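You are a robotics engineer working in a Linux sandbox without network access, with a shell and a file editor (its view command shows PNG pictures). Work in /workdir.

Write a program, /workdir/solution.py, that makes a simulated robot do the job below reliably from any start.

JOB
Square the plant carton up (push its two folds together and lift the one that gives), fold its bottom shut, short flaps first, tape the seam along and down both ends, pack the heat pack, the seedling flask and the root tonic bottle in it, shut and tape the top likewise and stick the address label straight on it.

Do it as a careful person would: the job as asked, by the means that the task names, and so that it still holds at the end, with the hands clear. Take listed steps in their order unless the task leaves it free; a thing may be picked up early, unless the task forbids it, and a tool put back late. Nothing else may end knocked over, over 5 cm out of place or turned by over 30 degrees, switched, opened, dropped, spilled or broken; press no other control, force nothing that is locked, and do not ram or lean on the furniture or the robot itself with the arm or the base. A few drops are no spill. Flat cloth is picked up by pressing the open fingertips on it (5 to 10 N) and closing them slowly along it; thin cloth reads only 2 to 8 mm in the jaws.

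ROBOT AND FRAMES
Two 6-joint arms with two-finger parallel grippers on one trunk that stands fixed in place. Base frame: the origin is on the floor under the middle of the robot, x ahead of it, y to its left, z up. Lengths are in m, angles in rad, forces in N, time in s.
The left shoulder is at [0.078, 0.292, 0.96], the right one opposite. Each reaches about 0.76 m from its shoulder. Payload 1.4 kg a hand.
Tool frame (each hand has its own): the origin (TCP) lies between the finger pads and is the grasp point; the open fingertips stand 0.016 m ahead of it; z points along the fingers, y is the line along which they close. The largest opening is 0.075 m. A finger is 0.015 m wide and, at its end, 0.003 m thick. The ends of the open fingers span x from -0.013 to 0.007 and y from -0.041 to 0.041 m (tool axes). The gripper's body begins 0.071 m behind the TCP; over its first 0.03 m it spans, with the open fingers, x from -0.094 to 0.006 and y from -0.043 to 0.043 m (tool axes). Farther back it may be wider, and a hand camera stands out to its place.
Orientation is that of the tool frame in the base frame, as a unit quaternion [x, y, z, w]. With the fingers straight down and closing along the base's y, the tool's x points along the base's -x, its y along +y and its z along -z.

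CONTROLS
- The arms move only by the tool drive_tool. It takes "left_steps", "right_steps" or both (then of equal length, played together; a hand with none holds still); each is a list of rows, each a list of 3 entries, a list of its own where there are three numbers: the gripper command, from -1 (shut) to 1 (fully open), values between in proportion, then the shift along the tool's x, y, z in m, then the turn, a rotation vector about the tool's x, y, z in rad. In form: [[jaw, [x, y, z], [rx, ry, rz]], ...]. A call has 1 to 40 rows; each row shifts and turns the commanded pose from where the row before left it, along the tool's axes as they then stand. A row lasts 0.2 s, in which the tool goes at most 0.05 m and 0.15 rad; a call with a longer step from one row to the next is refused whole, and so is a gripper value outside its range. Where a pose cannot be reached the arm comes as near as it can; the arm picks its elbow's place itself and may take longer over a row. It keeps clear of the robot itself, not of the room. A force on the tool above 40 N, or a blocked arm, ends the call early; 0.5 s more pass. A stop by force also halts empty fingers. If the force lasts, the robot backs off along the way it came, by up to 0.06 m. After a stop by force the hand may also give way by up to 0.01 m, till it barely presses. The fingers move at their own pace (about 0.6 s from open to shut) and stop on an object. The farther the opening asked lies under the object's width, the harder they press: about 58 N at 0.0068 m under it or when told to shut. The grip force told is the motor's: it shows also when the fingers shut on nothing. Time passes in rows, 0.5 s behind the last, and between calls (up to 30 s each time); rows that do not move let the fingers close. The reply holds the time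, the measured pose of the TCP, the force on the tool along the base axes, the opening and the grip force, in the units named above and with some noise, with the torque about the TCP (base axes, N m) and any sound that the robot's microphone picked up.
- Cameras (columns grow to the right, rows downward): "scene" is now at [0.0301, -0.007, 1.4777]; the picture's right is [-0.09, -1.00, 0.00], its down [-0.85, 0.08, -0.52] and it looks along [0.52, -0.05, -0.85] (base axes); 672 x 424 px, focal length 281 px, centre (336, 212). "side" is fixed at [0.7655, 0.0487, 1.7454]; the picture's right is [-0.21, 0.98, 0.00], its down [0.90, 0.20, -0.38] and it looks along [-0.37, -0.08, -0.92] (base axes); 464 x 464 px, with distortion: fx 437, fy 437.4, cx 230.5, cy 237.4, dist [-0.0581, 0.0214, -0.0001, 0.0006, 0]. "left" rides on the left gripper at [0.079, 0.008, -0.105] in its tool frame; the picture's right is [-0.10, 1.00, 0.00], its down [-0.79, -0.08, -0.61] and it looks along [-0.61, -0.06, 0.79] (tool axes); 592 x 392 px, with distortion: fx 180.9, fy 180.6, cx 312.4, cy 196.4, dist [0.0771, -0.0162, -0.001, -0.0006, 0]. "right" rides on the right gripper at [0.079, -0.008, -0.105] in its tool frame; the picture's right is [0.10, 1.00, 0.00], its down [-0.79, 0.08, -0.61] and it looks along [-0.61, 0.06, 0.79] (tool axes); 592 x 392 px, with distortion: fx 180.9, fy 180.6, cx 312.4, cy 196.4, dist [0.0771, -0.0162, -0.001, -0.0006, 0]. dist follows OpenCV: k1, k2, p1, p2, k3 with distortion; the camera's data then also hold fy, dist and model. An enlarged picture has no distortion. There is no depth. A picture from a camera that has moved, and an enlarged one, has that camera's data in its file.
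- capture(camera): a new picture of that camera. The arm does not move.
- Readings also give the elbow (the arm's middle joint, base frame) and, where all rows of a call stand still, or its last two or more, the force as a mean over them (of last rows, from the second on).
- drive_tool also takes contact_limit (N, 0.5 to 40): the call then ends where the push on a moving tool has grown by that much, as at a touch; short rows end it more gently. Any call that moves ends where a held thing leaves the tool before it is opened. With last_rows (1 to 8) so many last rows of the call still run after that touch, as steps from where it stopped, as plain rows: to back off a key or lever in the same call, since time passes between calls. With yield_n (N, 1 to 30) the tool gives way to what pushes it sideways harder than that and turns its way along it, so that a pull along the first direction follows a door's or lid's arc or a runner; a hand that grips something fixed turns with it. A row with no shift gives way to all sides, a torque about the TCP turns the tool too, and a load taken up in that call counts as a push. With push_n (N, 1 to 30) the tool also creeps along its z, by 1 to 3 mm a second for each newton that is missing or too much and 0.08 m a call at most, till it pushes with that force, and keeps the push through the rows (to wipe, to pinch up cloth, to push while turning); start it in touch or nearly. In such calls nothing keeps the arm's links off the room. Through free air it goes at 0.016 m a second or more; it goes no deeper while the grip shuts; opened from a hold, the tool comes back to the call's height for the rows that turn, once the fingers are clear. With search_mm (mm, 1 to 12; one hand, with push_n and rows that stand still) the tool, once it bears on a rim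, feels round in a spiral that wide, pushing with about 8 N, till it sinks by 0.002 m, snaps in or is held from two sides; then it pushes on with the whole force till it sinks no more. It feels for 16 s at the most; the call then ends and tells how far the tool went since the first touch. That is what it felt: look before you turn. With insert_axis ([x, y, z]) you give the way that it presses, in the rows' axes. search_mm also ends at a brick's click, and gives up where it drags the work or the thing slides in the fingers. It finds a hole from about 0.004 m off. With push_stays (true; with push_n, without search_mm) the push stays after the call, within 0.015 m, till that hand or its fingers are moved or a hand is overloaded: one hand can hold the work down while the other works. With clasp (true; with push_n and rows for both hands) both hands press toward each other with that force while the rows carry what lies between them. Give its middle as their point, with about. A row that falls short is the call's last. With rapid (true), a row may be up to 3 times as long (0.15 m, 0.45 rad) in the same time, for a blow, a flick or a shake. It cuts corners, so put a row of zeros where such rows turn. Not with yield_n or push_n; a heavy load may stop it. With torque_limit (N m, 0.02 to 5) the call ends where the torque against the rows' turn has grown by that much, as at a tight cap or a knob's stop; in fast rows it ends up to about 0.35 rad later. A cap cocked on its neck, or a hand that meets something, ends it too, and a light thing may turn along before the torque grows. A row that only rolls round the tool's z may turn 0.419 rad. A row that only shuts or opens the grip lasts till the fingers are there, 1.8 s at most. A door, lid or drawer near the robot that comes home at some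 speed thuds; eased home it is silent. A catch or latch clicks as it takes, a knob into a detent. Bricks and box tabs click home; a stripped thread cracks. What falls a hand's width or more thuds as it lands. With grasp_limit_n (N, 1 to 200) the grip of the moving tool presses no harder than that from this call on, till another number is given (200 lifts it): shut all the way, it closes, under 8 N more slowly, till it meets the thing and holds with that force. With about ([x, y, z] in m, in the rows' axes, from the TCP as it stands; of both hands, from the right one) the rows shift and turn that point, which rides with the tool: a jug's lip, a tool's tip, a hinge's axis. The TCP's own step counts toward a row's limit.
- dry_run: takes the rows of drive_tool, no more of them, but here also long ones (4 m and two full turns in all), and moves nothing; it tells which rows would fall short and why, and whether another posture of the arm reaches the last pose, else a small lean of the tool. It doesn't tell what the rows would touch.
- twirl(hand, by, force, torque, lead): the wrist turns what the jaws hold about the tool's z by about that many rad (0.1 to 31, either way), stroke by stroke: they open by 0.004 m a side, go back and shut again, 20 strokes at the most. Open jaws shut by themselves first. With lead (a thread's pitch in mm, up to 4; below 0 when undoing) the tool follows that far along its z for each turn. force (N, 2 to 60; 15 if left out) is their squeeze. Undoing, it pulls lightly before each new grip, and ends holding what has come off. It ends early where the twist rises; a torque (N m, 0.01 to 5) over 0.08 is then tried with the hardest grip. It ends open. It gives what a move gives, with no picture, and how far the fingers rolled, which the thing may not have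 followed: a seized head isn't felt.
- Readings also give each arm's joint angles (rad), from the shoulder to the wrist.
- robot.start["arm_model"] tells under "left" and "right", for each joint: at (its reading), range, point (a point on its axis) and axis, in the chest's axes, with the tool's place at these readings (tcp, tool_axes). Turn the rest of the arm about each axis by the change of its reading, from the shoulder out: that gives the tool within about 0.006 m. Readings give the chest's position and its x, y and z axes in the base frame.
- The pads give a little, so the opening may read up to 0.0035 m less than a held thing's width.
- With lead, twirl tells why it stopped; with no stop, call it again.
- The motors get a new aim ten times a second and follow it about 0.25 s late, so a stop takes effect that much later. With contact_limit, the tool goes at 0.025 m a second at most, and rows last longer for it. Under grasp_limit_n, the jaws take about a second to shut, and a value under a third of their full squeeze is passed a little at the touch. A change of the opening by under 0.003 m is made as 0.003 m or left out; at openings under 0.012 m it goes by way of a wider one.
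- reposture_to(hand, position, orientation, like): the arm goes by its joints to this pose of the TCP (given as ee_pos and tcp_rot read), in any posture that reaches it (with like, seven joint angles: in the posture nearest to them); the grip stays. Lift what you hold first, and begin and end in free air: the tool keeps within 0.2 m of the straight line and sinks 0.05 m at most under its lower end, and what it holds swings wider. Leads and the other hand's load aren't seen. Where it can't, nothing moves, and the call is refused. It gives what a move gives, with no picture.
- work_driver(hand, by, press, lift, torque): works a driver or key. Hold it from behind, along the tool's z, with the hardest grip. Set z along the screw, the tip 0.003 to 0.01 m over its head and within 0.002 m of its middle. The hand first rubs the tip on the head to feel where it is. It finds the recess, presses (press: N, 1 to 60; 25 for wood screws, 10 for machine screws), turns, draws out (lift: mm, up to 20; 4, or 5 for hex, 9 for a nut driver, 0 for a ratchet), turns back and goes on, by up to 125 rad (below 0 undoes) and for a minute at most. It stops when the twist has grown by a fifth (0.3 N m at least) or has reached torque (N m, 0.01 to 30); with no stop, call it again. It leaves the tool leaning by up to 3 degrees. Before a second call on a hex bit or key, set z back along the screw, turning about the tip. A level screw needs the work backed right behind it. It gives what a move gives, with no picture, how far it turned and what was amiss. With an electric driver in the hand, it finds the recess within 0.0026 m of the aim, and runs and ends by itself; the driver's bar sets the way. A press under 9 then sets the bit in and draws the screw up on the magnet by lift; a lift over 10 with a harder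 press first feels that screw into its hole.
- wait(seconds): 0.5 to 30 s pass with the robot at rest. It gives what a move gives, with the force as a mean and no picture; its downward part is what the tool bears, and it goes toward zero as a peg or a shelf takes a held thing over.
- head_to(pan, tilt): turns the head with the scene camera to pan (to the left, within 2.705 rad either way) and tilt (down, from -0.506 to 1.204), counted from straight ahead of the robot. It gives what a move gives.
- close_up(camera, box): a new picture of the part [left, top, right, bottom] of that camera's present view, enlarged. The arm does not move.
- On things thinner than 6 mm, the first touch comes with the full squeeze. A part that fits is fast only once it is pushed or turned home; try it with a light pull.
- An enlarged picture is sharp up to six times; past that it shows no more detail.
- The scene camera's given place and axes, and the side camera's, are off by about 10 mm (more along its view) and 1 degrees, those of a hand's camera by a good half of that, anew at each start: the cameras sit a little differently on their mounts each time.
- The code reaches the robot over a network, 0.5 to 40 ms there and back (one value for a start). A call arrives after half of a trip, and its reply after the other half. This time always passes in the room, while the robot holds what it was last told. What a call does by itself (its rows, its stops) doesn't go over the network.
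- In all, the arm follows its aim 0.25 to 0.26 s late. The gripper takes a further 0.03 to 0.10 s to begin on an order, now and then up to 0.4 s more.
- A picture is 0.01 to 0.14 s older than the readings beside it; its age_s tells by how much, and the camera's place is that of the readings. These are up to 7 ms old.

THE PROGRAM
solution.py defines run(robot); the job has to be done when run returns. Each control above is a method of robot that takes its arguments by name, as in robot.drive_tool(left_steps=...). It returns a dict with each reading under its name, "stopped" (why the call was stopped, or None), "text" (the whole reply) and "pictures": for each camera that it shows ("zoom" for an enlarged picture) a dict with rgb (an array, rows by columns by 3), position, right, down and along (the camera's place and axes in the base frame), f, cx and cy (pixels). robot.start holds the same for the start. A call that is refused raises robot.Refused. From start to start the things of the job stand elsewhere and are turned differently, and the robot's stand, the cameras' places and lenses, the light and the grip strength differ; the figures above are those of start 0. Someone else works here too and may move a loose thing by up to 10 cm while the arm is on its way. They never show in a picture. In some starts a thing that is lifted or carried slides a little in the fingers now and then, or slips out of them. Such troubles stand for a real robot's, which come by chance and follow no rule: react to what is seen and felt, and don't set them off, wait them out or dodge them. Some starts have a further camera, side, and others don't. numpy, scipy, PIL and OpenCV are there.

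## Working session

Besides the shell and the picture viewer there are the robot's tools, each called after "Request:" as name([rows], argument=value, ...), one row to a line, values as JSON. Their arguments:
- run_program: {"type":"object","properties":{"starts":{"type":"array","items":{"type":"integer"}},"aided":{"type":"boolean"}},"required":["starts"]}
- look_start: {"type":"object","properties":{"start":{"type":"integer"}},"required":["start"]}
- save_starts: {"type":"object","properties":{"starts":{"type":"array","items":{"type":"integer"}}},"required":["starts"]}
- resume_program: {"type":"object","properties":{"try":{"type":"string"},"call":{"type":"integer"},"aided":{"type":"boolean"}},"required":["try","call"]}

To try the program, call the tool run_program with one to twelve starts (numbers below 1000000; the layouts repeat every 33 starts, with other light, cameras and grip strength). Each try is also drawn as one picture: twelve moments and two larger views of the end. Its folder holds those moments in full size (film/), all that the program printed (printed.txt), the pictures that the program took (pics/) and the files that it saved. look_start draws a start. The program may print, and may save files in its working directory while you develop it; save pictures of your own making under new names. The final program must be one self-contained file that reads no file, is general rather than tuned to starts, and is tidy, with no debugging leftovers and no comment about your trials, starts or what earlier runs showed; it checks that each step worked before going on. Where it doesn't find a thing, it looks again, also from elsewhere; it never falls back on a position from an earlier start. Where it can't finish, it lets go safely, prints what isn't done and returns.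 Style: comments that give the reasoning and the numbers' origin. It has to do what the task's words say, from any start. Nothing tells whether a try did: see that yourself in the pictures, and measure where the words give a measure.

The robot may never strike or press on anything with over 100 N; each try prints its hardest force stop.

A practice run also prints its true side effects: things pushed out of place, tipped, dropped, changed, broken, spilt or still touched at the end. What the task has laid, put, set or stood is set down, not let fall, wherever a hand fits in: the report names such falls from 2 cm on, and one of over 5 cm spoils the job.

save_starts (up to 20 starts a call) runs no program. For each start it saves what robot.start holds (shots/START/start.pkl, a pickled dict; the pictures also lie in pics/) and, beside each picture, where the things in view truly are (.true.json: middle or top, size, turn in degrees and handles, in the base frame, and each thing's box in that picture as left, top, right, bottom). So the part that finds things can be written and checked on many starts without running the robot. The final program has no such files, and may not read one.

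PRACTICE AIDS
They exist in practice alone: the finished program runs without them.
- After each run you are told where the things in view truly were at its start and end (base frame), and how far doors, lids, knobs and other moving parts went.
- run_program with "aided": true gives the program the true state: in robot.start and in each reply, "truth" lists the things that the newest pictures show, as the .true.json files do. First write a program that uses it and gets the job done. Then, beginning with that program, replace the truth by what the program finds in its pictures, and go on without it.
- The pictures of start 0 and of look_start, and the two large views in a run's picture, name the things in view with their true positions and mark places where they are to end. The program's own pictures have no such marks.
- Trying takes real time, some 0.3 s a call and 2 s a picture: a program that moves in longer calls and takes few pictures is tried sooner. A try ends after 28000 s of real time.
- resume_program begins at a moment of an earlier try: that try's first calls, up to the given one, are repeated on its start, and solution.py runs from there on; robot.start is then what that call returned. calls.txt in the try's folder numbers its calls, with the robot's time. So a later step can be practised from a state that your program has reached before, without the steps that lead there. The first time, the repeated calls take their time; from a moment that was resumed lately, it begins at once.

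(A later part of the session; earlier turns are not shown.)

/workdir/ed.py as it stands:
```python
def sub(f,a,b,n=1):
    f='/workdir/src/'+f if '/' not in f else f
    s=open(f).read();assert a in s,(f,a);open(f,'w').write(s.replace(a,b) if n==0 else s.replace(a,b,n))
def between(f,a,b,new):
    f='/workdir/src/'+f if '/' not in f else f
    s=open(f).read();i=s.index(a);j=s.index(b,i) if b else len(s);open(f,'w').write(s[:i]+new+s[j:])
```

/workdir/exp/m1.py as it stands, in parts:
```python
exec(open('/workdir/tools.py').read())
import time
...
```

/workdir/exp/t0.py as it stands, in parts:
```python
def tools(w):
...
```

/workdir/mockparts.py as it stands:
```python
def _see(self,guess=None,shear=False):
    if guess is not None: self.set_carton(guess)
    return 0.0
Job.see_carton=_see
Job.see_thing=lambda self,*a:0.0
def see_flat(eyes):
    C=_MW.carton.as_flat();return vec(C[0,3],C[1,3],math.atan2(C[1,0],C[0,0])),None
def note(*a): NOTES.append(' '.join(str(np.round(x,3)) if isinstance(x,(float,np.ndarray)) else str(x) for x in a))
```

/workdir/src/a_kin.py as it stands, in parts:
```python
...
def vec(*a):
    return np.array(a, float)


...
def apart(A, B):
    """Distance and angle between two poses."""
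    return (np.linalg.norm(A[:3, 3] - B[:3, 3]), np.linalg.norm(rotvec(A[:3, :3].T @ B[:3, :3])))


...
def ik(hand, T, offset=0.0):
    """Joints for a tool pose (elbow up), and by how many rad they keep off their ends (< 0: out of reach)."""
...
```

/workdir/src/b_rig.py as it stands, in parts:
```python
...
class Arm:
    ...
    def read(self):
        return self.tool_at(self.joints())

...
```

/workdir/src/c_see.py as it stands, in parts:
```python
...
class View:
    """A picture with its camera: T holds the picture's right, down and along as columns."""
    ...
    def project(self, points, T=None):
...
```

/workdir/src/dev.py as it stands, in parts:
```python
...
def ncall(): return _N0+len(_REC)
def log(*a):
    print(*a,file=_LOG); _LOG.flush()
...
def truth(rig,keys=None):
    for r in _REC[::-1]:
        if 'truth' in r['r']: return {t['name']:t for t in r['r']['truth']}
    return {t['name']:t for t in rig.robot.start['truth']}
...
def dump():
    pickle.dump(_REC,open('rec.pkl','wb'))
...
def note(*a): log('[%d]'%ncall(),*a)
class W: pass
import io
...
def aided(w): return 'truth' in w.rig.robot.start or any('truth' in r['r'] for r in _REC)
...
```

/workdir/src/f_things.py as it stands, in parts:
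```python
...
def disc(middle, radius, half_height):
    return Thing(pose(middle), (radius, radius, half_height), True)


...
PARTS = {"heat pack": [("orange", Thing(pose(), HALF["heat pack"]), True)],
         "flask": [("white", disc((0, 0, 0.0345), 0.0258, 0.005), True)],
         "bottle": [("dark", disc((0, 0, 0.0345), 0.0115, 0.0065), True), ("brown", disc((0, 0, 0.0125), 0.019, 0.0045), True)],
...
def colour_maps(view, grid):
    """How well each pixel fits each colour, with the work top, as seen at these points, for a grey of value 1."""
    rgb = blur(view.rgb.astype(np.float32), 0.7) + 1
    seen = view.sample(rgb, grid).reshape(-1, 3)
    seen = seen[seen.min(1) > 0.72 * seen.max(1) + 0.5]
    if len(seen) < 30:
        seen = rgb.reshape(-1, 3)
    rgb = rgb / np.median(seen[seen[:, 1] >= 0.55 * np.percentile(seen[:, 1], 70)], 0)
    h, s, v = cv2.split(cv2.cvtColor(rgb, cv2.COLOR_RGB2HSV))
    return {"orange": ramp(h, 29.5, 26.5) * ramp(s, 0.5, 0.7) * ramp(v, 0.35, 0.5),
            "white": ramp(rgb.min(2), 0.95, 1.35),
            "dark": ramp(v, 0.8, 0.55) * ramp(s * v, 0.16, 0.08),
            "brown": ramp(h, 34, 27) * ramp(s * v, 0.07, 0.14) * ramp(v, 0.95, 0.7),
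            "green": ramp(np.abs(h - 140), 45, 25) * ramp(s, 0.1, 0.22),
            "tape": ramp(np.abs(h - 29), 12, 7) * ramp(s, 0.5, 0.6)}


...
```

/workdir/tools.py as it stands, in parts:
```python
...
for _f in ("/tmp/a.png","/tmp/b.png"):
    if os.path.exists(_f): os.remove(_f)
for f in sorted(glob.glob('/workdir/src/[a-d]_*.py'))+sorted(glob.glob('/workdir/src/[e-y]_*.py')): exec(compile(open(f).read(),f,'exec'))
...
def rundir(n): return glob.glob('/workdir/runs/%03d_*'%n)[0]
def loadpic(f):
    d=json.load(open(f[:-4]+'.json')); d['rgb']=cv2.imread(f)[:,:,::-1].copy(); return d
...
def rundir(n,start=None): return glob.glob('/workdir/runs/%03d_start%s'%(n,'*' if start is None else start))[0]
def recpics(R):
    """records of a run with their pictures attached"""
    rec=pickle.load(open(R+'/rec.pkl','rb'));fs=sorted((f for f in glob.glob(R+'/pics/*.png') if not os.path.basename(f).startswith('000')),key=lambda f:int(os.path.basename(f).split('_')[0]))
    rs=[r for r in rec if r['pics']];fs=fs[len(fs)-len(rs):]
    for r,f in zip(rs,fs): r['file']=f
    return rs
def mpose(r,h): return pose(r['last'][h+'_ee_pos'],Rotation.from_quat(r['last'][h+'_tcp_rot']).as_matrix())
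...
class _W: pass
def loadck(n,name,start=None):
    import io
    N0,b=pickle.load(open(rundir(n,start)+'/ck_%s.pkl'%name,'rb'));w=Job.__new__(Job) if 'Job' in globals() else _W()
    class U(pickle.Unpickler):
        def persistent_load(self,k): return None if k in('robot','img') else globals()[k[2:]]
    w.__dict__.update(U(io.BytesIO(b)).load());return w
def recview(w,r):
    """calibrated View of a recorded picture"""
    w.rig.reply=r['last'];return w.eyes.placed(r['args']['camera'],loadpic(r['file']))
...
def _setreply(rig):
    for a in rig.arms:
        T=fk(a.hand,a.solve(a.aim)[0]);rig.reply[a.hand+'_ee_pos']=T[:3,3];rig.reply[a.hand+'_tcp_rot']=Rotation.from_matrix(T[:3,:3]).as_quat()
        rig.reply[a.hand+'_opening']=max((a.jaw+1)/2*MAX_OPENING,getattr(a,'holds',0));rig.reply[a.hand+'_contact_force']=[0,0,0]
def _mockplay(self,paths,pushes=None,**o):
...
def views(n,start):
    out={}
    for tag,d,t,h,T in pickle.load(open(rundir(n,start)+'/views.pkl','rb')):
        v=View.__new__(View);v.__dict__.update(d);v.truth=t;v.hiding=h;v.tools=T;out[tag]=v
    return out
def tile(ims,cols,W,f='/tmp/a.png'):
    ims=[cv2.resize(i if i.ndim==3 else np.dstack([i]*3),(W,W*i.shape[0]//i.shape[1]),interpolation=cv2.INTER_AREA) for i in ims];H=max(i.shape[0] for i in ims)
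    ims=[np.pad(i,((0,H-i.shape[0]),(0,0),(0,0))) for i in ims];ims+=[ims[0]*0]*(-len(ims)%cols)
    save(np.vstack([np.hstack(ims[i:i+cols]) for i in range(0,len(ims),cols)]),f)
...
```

```bash
cd /workdir; cat > lg <<'E'
#!/bin/bash
# ./lg RUN START [pattern] [n]
f=$(ls -d /workdir/runs/$(printf %03d $1)_start$2)/log.txt
grep -E "${3:-.}" $f | grep -v '^    \|^  File\|^Traceback' | tail -${4:-30} | cut -c1-${5:-200}
E
./lg 86 28 'see flask|take|spot|cpu' 12; ./lg 86 4 'see flask' 4;  ./lg 86 20 '' 200 | grep -v 'see .* scene' | tail -22; grep -A1 'File' runs/086_start20/log.txt | grep -o 'in [a-z_]*$' | tr '\n' ' '; ls runs/086_start28/pics | tail -8 | tr '\n' ' '
```

```text
[117] see flask scene [0.4289 0.2949] -2.3418552071039986 share 0.63 moved 0.0001
[120] spot flask [0.476 0.435] 0.015
[122] see flask left [0.3629 0.2319] 0.0 share 0.00 moved 0.0912
[124] see flask scene [0.429  0.2949] -3.5646933445982127 share 0.63 moved 0.0001
[126] see flask left [0.363  0.2349] 0.0 share 0.00 moved 0.0892
[128] see flask scene [0.4289 0.295 ] -2.9764263688325157 share 0.65 moved 0.0002
[130] see flask left [0.3629 0.235 ] 0.0 share 0.00 moved 0.0892
[132] see flask scene [0.4289 0.2949] -2.784155777805205 share 0.63 moved 0.0001
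[134] see flask left [0.3629 0.2349] 0.0 share 0.00 moved 0.0892
[136] see flask scene [0.4289 0.2949] -2.457328546148794 share 0.65 moved 0.0000
[138] see flask left [0.3629 0.2349] 0.0 share 0.00 moved 0.0892
[140] see flask scene [0.4356 0.2998] 0.8026090654261063 share 0.61 moved 0.0083
[111] see flask left [0.4553 0.24  ] 3.8207847503365335 share 0.28 moved 0.0029
[113] see flask scene [0.4561 0.2373] -3.1844928119519142 share 0.83 moved 0.0001
[116] see flask left [0.4548 0.2412] 2.201007396461942 share 0.30 moved 0.0041
[118] see flask scene [0.4559 0.2371] -8.5598015280855 share 0.87 moved 0.0003
[140] spot bottle [0.408 0.387] 0.015
[142] see bottle left [0.4049 0.2452] 10.077678415271823 share 0.88 moved 0.0028
[147] take bottle 0.0365 0.038
[156] carton False [ 0.3935 -0.0082  0.7461] 2.0 fill 0.960 off 0.0006
[161] fetch heat pack 0.0085
[161] spot heat pack [0.528 0.367] 0.01474836071882479
[163] see heat pack left [0.5238 0.2444] 78.94604105710924 share 0.68 moved 0.0038
[171] take heat pack 0.0496 0.05
[181] carton False [ 0.3935 -0.0088  0.7461] 2.0 fill 0.959 off 0.0006
[187] carton False [ 0.3935 -0.0088  0.7461] 2.0 fill 0.960 off 0.0000
   T  [0.391, 0.063, 0.742] -90.0 0 {}
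   I heat pack [0.527, 0.36, 0.751] y6 t0; flask [0.331, 0.382, 0.779] y-79 t0; bottle [0.409, 0.383, 0.781] y-68 t0; label [0.468, -0.282, 0.815] y-112 t0; gun [0.1, 0.622, 0.769] y-17 t0;
CKPT 1 193
===== 1 square_up cpu 32
[195] flat [ 0.3917 -0.0088 -0.0032] [0.505  0.0487 0.0375]
[198] carton False [ 0.3935 -0.01    0.7461] 2.0 fill 0.997 off 0.0028
[207] flat [0.5054 0.0478 0.0211] [0.5054 0.0478 0.0336]
[210] carton False [0.5041 0.0484 0.7461] 2.0 fill 0.938 off 0.0012
  !! call 212 drive_tool stopped in row 4 (right hand): the arm was blocked (hand on something outside); the commanded pose is now the measured one []
   T  [0.504, 0.12, 0.742] -89.0 0 {'Kb': 0.5, 'Kt': 0.0, 'bw': 178.0, 'Fb': 0.0, 'Ft': 0.0, 'Lb': 0.4, 'Lt': 0.0, 'lw': 2.0}
   I heat pack [0.527, 0.36, 0.751] y6 t0; flask [0.331, 0.382, 0.779] y-79 t0; bottle [0.409, 0.383, 0.781] y-68 t0; label [0.468, -0.282, 0.815] y-112 t0;
<run_path>.Mishap: stopped in row 4 (right hand): the arm was blocked (hand on something outside); the commanded pose is now the measured one
in run in main in square_up in pin_lower_layer in move in play in drive 159_zoom.json 159_zoom.png 161_left.json 161_left.png 164_zoom.json 164_zoom.png 165_zoom.json 165_zoom.png 
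```

```bash
cd /workdir && ./mont 3 520 $(ls runs/086_start28/pics/*left.png | tail -1) $(ls runs/086_start4/pics/*left.png | tail -1) $(ls runs/086_start32/pics/*left.png | tail -1); python3 - <<'E'
exec(open('/workdir/tools.py').read().replace('os.remove(_f)','pass'))
rec=pickle.load(open('/workdir/runs/086_start20/rec.pkl','rb'))
for r in rec[209:213]:
    if r['name']=='drive_tool':
        h='right';print(r['n'],len(r['args'].get(h+'_steps',[])),np.round(apart(r['told'][h],mpose(r,h)),3),(ik(h,r['told'][h])[0]-ik(h,mpose(r,h))[0]).round(2),r['r'][h+'_contact_force'],r['r']['time'],np.round(apart(r['told'][h],r['aim'][h]),3))
E
```

```text
211 3 [0.045 0.012] [ 0.   -0.07 -0.05  0.12  0.01 -0.01] [-4.5, -3.4, 3.3] 255.3 [0.052 0.032]
212 4 [0.015 0.041] [ 0.01  0.01  0.01  0.02 -0.01 -0.01] [-0.1, -0.8, 1.3] 257.2 [0.01  0.014]
```

View /tmp/a.png

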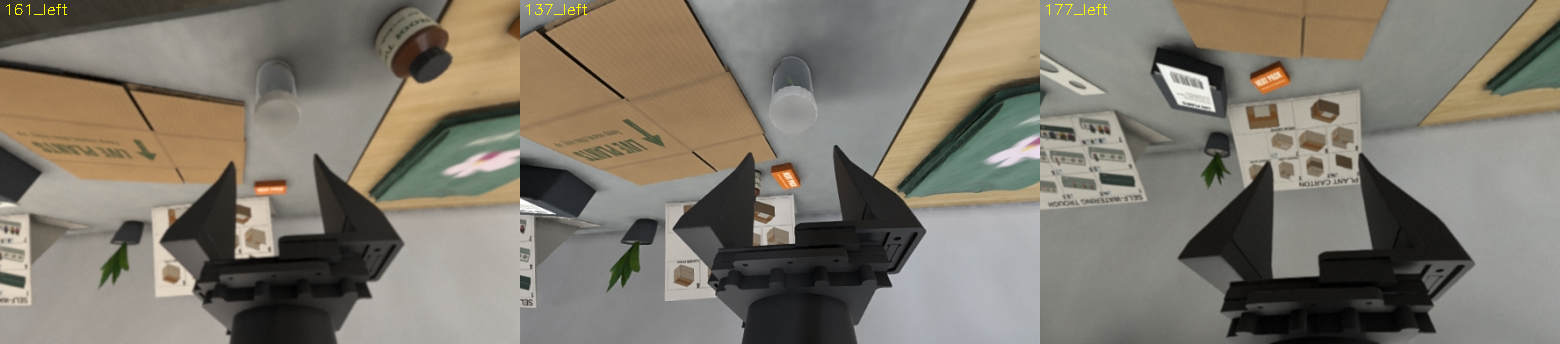

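```bash
cd /workdir && sed -n '/^def find_edges/,/^def nudged/p' src/c_see.py; sed -n '/^class Eyes/,/^def corners/p' src/e_cal.py; python3 - <<'E'
from ed import *
sub('dev.py','class W: pass','''_FT=find_thing;_NV=[0]
def find_thing(view,name,region,yaws=None):
    r=_FT(view,name,region,yaws)
    if (r[1]<0.75 or view.f[0]<200) and _NV[0]<40:
        _NV[0]+=1;t=truth(_W.rig) if aided(_W) else {}
        pickle.dump((view.__dict__,name,region,r,_W.places.get(name),t),open('v_%03d_%s.pkl'%(ncall(),name[:4]),'wb'))
    return r
class W: pass''')
E
cat >> tools.py <<'E'
def runviews(n,start):
    """(call, kind, view) of a run's pictures after calibration"""
    R=rundir(n,start);w=loadck(n,'0',start);out=[]
    for r in recpics(R):
        if r['n']>44 and r['args']['camera']!='side':
            if r['name']=='capture': w.eyes.wide[r['args']['camera']]=View(loadpic(r['file']))
            v=recview(w,r);v.truth={t['name']:t for t in r['r'].get('truth',[])};out.append((r['n'],r['args']['camera'],v))
    return out
E
python3 - <<'E'
exec(open('/workdir/tools.py').read())
ims=[]
for n,s,calls in ((86,28,(117,122)),(86,4,(113,116)),(86,32,None),(86,20,None),(84,17,None)):
    vs=runviews(n,s)
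    hand=[v for c,k,v in vs if k=='left' and 'seedling flask' in v.truth and np.linalg.norm(v.T[:2,3]-v.truth['seedling flask']['centre'][:2])<0.2 and v.T[2,3]<1.05]
    sc=[v for c,k,v in vs if k=='scene' and 'seedling flask' in v.truth and np.linalg.norm(v.project(v.truth['seedling flask']['centre'])-v.size/2)<40]
    for v in (sc[:1]+hand[:1]):
        p=v.truth['seedling flask']['centre'];u=v.project(p);r=v.f[0]*0.075/np.linalg.norm(v.T[:3,3]-p)
        ims.append(cv2.resize(cv2.getRectSubPix(v.rgb,(int(2*r),int(2*r)),tuple(map(float,u))),(260,260),interpolation=cv2.INTER_CUBIC))
tile(ims,5,260)
E
```

```text
def find_edges(view, image, points, tangents, inward, reach, least, usable=None):
    """For each model point, the nearest strong step of the image across its edge, rising inward.

    Returns which points found one, where (pixels), and the edge's normal in the picture.
    """
    uv = view.project(points)
    t = view.project(points + 1e-3 * tangents) - uv
    t /= np.maximum(np.linalg.norm(t, axis=1, keepdims=True), 1e-9)
    normal = np.column_stack([-t[:, 1], t[:, 0]])
    normal *= np.where(np.sum((view.project(points + 1e-3 * inward) - uv) * normal, 1) < 0, -1, 1)[:, None]
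    s = np.arange(-reach - 1.5, reach + 1.51, 0.5)
    grid = (uv[:, None] + s[None, :, None] * normal[:, None]).astype(np.float32)
    profile = sum(cv2.remap(image, *np.moveaxis(grid + k * t[:, None].astype(np.float32), 2, 0), cv2.INTER_LINEAR)
                  for k in (-1, 0, 1)) / 3
    rise = profile[:, 4:] - profile[:, :-4]
    s = s[2:-2]
    best = np.argmax((rise * (1 - 0.5 * (s / (reach + 0.5)) ** 2))[:, 1:-1], 1) + 1
    rows = np.arange(len(uv))
    a, b, c = rise[rows, best - 1], rise[rows, best], rise[rows, best + 1]
    peak = s[best] + 0.25 * np.clip((a - c) / np.minimum(a - 2 * b + c, -1e-6), -1, 1)
    found = uv + peak[:, None] * normal
    ok = (b > least) & np.all((grid[:, [0, -1]] > 1) & (grid[:, [0, -1]] < view.size - 2), (1, 2))
    if usable is not None:
        ok &= cv2.remap(usable, *np.moveaxis(grid, 2, 0), cv2.INTER_NEAREST).min(1) > 0
    return ok, found, normal


def robust_fit(residual, x, sigma, rounds=3, scale=0.7):
    """Gauss-Newton on residual(x) in pixels with Cauchy weights; sigma is each unknown's spread about 0."""
    x, sigma = np.array(x, float), np.asarray(sigma, float)
    for _ in range(rounds):
        r = residual(x)
        J = np.column_stack([(residual(x + e) - r) / 1e-5 for e in np.eye(len(x)) * 1e-5])
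        for _ in range(4):
            w = 1 / (1 + (r / scale) ** 2) / scale ** 2
            step = -np.linalg.solve(J.T @ (J * w[:, None]) + np.diag(sigma ** -2), J.T @ (w * r) + x / sigma ** 2)
            x, r = x + step, r + J @ step
    return x


def nudged(T, x):
class Eyes:
    """Pictures with their cameras' corrected places."""

    def __init__(self, rig):
        self.rig = rig
        self.fix = {"scene": np.eye(4)}     # scene: a correction in the base frame, as the head keeps still
        self.wide = {}                      # each camera's last whole view, without its picture's pixels
        self.mount = {}                     # hand: the true camera pose in the true tool frame

    def placed(self, camera, picture):
        view = View(picture)
        if camera == "scene":
            view.T = self.fix["scene"] @ view.T
        else:
            told = inv(self.rig.arm(camera).motor_pose()) @ view.T
            view.T = self.rig.arm(camera).read() @ self.fix.get(camera, np.eye(4)) @ told
        return view

    def look(self, camera="scene"):
        picture = self.rig.picture(camera)
        self.wide[camera] = View(picture)
        if camera != "scene":
            self.mount[camera] = inv(self.rig.arm(camera).motor_pose()) @ self.wide[camera].T
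        return self.placed(camera, picture)

    def lens(self, camera):
        """The camera's whole view as it now stands, to aim with; it holds no new picture."""
        view = copy.copy(self.wide[camera])
        if camera == "scene":
            view.T = self.fix["scene"] @ view.T
        else:
            view.T = self.rig.arm(camera).read() @ self.fix.get(camera, np.eye(4)) @ self.mount[camera]
        return view

    def close(self, points, camera="scene", margin=0.1):
        """An enlarged picture of these points, or None if they are out of view."""
        box = self.lens(camera).box_round(points, margin)
        if min(box[2] - box[0], box[3] - box[1]) < 12:
            return None
        return self.placed(camera, self.rig.picture(camera, box))


def corners(C, half, z0=0.0, z1=None):
```

View /tmp/a.png

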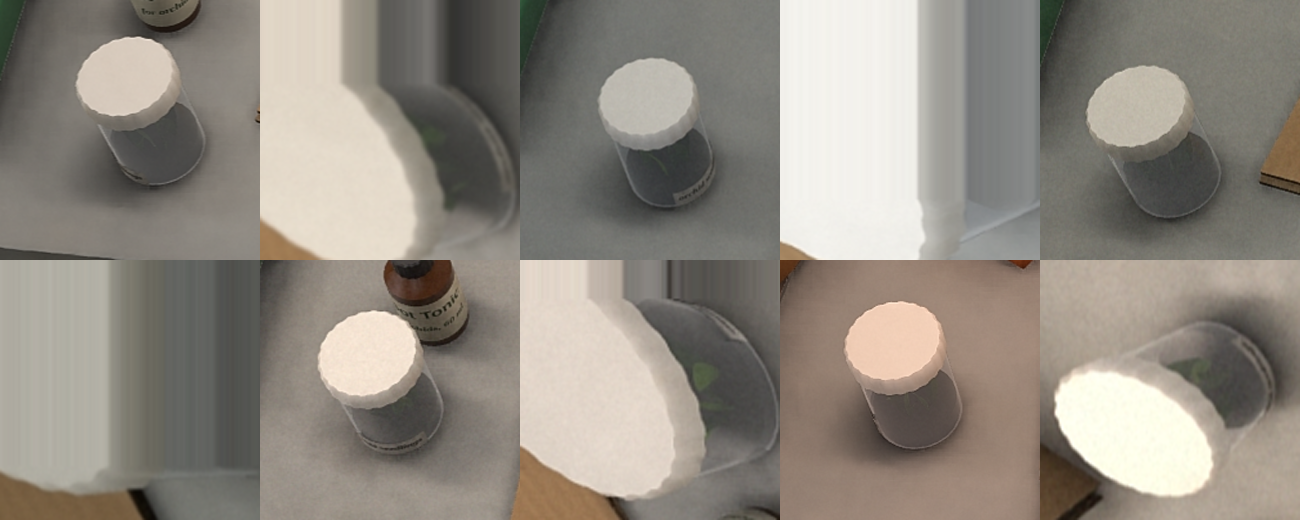

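```bash
cd /workdir && cat exp/v3.py | head -30; python3 - <<'E'
exec(open('/workdir/tools.py').read())
ims=[];data=[]
for n,s in ((86,28),(86,4),(86,32),(86,20),(84,17)):
    L=open(rundir(n,s)+'/log.txt').read();vs={c:(k,v) for c,k,v in runviews(n,s)}
    for c,name,cam in re.findall(r'\[(\d+)\] see (flask|bottle|heat pack|gun|label) (\w+)',L):
        if int(c) not in vs: continue
        v=vs[int(c)][1];key={'flask':'seedling flask','bottle':'root tonic bottle','heat pack':'heat pack','gun':'green tape gun','label':'address label'}[name]
        if key not in v.truth: continue
        t=v.truth[key];p=vec(*(t['handles'][0] if name=='gun' else t['centre']))
        last=[d for d in data if d[:4]==(n,s,name,cam)]
        if last and np.linalg.norm(last[-1][5]-p)<0.01 and np.linalg.norm(last[-1][4].T[:3,3]-v.T[:3,3])<0.02: continue
        data.append((n,s,name,cam,v,p,t['yaw']))
        if name=='flask' and cam=='left':
            u=v.project(p);r=v.f[0]*0.075/np.linalg.norm(v.T[:3,3]-p)
            ims.append(cv2.resize(cv2.getRectSubPix(v.rgb,(int(2*r),int(2*r)),tuple(map(float,u))),(260,260),interpolation=cv2.INTER_CUBIC))
pickle.dump(data,open('/tmp/vdata.pkl','wb'));print(len(data))
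tile(ims,5,260)
E
```

```text
exec(open('tools.py').read())
import time
N={'flask':'seedling flask','bottle':'root tonic bottle','heat pack':'heat pack','gun':'green tape gun','label':'address label'}
for s in (4,9,22,28,32,3):
    V=views(83,s);t={}
    for v in V.values(): t.update(v.truth)
    f=fit_flat(V['flat'],find_flat(V['wide']));C=true_flat(s);d=(f-C)[:2]
    print(s,'edge',find_table_edge(V['wide'])-d[0])
    for k,n in N.items():
        if n not in t: continue
        o=t[n];p=vec(*(o['handles'][0] if k=='gun' else o['centre'])[:2])+d;yaw=o['yaw']+90*(k=='label');line=''
        for tag in ('wide','z '+k,'h '+k,'hz '+k):
            if tag not in V: continue
            t0=time.time()
            T,sh=find_thing(V[tag],k,(0.25,0.8,-0.5,0.6) if tag=='wide' else (p[0]-.12,p[0]+.12,p[1]-.12,p[1]+.12))
            e=(T[:2,3]-p)*1000;a=(math.degrees(math.atan2(T[1,0],T[0,0]))-yaw+90)%180-90
            line+=' | %s %5.1f %5.1f %s %.2f'%(tag[:2],*e,'' if k in('flask','bottle') else '%4.1f'%a,sh)
        print('  %-9s'%k,line,'%.1fs'%(time.time()-t0))
56
```

View /tmp/a.png

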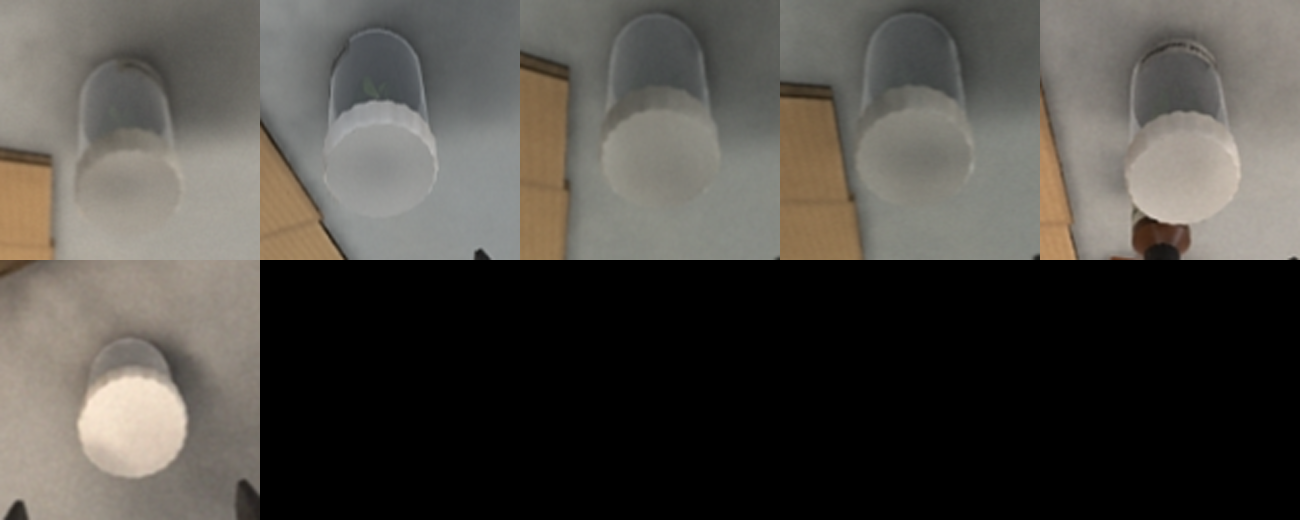

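```bash
cd /workdir && cat > exp/v4.py <<'E'
exec(open('/workdir/tools.py').read())
N={'flask':'seedling flask','bottle':'root tonic bottle','heat pack':'heat pack','gun':'green tape gun','label':'address label'}
names=sys.argv[1].split(',');data=pickle.load(open('/tmp/vdata.pkl','rb'))
for s in (4,9,22,28,32,3):
    V=views(83,s);t={}
    for v in V.values(): t.update(v.truth)
    for k,n in N.items():
        if n in t:
            for tag in ('z '+k,'h '+k):
                if tag in V: data.append((83,s,k,tag[0],V[tag],vec(*(t[n]['handles'][0] if k=='gun' else t[n]['centre'])),t[n]['yaw']))
for k in names:
    out=[]
    for n,s,name,cam,v,p,yaw in data:
        if name!=k: continue
        T,sh=find_thing(v,k,(p[0]-.12,p[0]+.12,p[1]-.12,p[1]+.12));e=(T[:2,3]-p[:2])*1000
        # the same with the thing left out of the region
        f=max(find_thing(v,k,r)[1] for r in ((p[0]-.12,p[0]+.12,p[1]+.05,p[1]+.14),(p[0]-.12,p[0]+.12,p[1]-.14,p[1]-.05)))
        out.append('%d/%d%s %.0f,%.0f %.2f f%.2f'%(n,s,cam[0],*e,sh,f))
    print(k,' | '.join(out))
E
python3 exp/v4.py flask; python3 - <<'E'
from ed import *
sub('f_things.py','''"flask": [("white", disc((0, 0, 0.0345), 0.0258, 0.005), True)]''','''"flask": [("pale", disc((0, 0, 0.0395), 0.0255, 0.0), True)]''')
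sub('f_things.py','''            "dark": ramp''','''            "pale": np.log(np.clip(rgb.min(2), 0.7, 2.5)) * 2,
            "dark": ramp''')
E
python3 exp/v4.py flask,bottle,heat\ pack,gun,label
```

```text
flask 86/28s 10,-6 0.65 f0.17 | 86/28l -57,-69 0.00 f0.00 | 86/4s -4,-7 0.93 f0.00 | 86/4l -6,-5 0.24 f0.00 | 86/32s -4,8 0.61 f0.00 | 86/32l 51,111 0.00 f0.00 | 86/32l 93,-21 0.00 f0.00 | 86/20s 2,4 0.80 f0.02 | 86/20l -1,5 0.46 f0.43 | 86/20s 1,4 0.65 f0.11 | 84/17s 7,3 0.72 f0.00 | 84/17l 5,4 1.00 f0.24 | 83/4z -5,-7 0.85 f0.00 | 83/4h -6,-5 1.00 f0.00 | 83/9z -3,14 0.57 f0.00 | 83/9h -11,10 1.00 f0.13 | 83/22z 4,7 0.63 f0.00 | 83/22h 1,5 0.91 f0.10 | 83/28z 10,-6 0.61 f0.09 | 83/28h 10,-2 0.80 f0.17 | 83/32z -11,3 0.59 f0.00 | 83/32h -8,4 1.00 f0.00 | 83/3z 10,-3 0.65 f0.00 | 83/3h 6,1 1.00 f0.00
flask 86/28s 10,-5 1.00 f0.30 | 86/28l -54,-69 0.23 f0.42 | 86/4s -3,-7 0.97 f0.15 | 86/4l -12,-4 0.38 f0.40 | 86/32s -10,4 1.00 f0.30 | 86/32l 41,105 0.45 f0.50 | 86/32l 104,115 0.45 f0.42 | 86/20s 2,3 1.00 f0.30 | 86/20l -0,5 0.53 f0.50 | 86/20s 2,4 1.00 f0.15 | 84/17s 7,3 1.00 f0.17 | 84/17l 5,5 1.00 f0.33 | 83/4z -4,-7 0.90 f0.15 | 83/4h -7,-4 1.00 f0.30 | 83/9z -9,9 0.97 f0.15 | 83/9h -10,12 1.00 f0.40 | 83/22z -1,4 1.00 f0.15 | 83/22h 1,6 1.00 f0.25 | 83/28z 11,-6 1.00 f0.15 | 83/28h 10,1 0.57 f0.35 | 83/32z -11,4 1.00 f0.15 | 83/32h -7,6 1.00 f0.35 | 83/3z 11,-3 1.00 f0.12 | 83/3h 6,3 1.00 f0.20
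bottle 86/28s 9,-6 0.91 f0.28 | 86/28l 8,-3 0.83 f0.34 | 86/28s 11,-7 0.91 f0.33 | 86/4s -5,-7 0.87 f0.26 | 86/32s -12,5 0.84 f0.37 | 86/32l -10,7 0.88 f0.30 | 86/32s -12,3 0.87 f0.32 | 86/20s 1,4 0.88 f0.20 | 86/20l -1,4 0.88 f0.29 | 86/20s 2,4 0.91 f0.37 | 84/17s 11,5 0.80 f0.33 | 84/17l 10,5 0.85 f0.27 | 84/17l 6,5 0.85 f0.32 | 83/4z -6,-6 0.87 f0.18 | 83/4h -3,-6 0.86 f0.26 | 83/9z -11,9 0.89 f0.17 | 83/9h -12,11 0.89 f0.33 | 83/22z -2,5 0.86 f0.17 | 83/22h -1,7 0.81 f0.23 | 83/28z 10,-6 0.90 f0.14 | 83/28h 8,0 0.88 f0.37 | 83/32z -14,5 0.85 f0.36 | 83/32h -9,6 0.85 f0.31 | 83/3z 8,-3 0.88 f0.26 | 83/3h 15,-2 0.90 f0.34
heat pack 86/28s 9,-8 0.85 f0.35 | 86/4s -3,-7 0.84 f0.23 | 86/32s -9,8 0.87 f0.37 | 86/20s 3,4 1.00 f0.33 | 86/20l -0,5 0.67 f0.31 | 86/20s 5,5 1.00 f0.20 | 84/17s 9,5 1.00 f0.31 | 84/17l 9,9 0.94 f0.39 | 83/4z -4,-7 0.98 f0.24 | 83/4h -5,-7 0.58 f0.03 | 83/9z -11,10 0.97 f0.38 | 83/22z -1,5 1.00 f0.29 | 83/22h -1,2 0.82 f0.33 | 83/28z 10,-8 0.98 f0.34 | 83/32z -10,8 0.91 f0.29 | 83/3z 10,-3 0.95 f0.10 | 83/3h 14,0 0.88 f0.16
gun 86/28s 11,-9 0.79 f0.35 | 86/28l 10,-3 0.82 f0.24 | 86/28s 17,-6 0.52 f0.34 | 86/4l -6,-2 0.77 f0.24 | 86/4s 0,-2 0.54 f0.34 | 86/32s -10,3 0.80 f0.34 | 86/32l -8,6 0.85 f0.28 | 86/32s -16,-13 0.48 f0.37 | 86/20s 5,3 0.90 f0.34 | 86/20l 1,4 0.94 f0.34 | 86/20s 7,33 0.34 f0.34 | 84/17s 8,3 0.96 f0.34 | 84/17l 4,6 0.89 f0.30 | 84/17l -0,5 0.76 f0.20 | 84/17s 2,-1 0.60 f0.34 | 84/17l 1,3 0.93 f0.28 | 84/17s 9,4 0.94 f0.34 | 83/9z -8,8 0.95 f0.36 | 83/9h -9,11 0.80 f0.19 | 83/22z -1,4 0.99 f0.34 | 83/22h 0,6 0.94 f0.29 | 83/28z 13,-8 0.98 f0.35 | 83/28h 9,-0 0.81 f0.24 | 83/32z -11,3 0.97 f0.34 | 83/3z 11,-5 0.99 f0.34 | 83/3h 7,1 0.81 f0.29
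label 86/28s 7,-2 1.00 f0.24 | 86/4s -4,-6 1.00 f0.29 | 86/32s -7,7 1.00 f0.25 | 86/20s 1,3 1.00 f0.13 | 84/17s 10,1 1.00 f0.38 | 84/17r 4,-0 0.99 f0.54 | 83/4z -3,-6 1.00 f0.33 | 83/4h -8,-7 1.00 f0.51 | 83/9z -7,8 1.00 f0.40 | 83/9h -11,10 0.98 f0.56 | 83/22z 1,5 1.00 f0.29 | 83/22h -1,3 0.98 f0.28 | 83/28z 7,-2 1.00 f0.21 | 83/28h 8,-6 1.00 f0.48 | 83/32z -7,7 1.00 f0.27 | 83/3z 11,-4 0.99 f0.15 | 83/3h 6,-4 1.00 f0.25
```

```bash
cd /workdir && wc -l src/*.py && cat mk && ls exp | head -50
```

```text
   143 src/a_kin.py
   234 src/b_rig.py
   208 src/c_see.py
   105 src/d_room.py
    97 src/dev.py
   173 src/e_cal.py
   157 src/f_carton.py
   130 src/f_things.py
   119 src/g_job.py
    89 src/g_look.py
   243 src/h_square.py
   100 src/i_turn.py
   166 src/j_fold.py
   193 src/k_tape.py
   166 src/l_pack.py
    81 src/m_label.py
    78 src/x_job.py
  2482 total
#!/usr/bin/env python3
# usage: mk exp/file.py [RUN ckpt]  -> dev solution.py (optionally with the state of a checkpoint)
import sys,glob,pickle,os
os.chdir('/workdir')
s=''.join(open(f).read() for f in sorted(glob.glob('src/[a-y]_*.py')))+open('src/dev.py').read()
if len(sys.argv)>2:
    d=glob.glob('runs/%03d_*'%int(sys.argv[2]))[0];b=open(d+'/ck_%s.pkl'%sys.argv[3],'rb').read()
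    s+='_STATE=%r\n'%b; print('resume try',d,'call',pickle.loads(b)[0])
s+=open(sys.argv[1]).read()
compile(s,'solution.py','exec');open('solution.py','w').write(s)
all.py
d1.py
e1.py
e10.py
e11.py
e12.py
e13.py
e14.py
e15.py
e16.py
e17.py
e18.py
e19.py
e2.py
e20.py
e21.py
e22.py
e23.py
e24.py
e25.py
e26.py
e27.py
e28.py
e29.py
e3.py
e30.py
e31.py
e32.py
e33.py
e34.py
e35.py
e36.py
e37.py
e38.py
e39.py
e4.py
e40.py
e41.py
e42.py
e43.py
e44.py
e45.py
e46.py
e47.py
e48.py
e49.py
e5.py
e50.py
e51.py
e52.py
```

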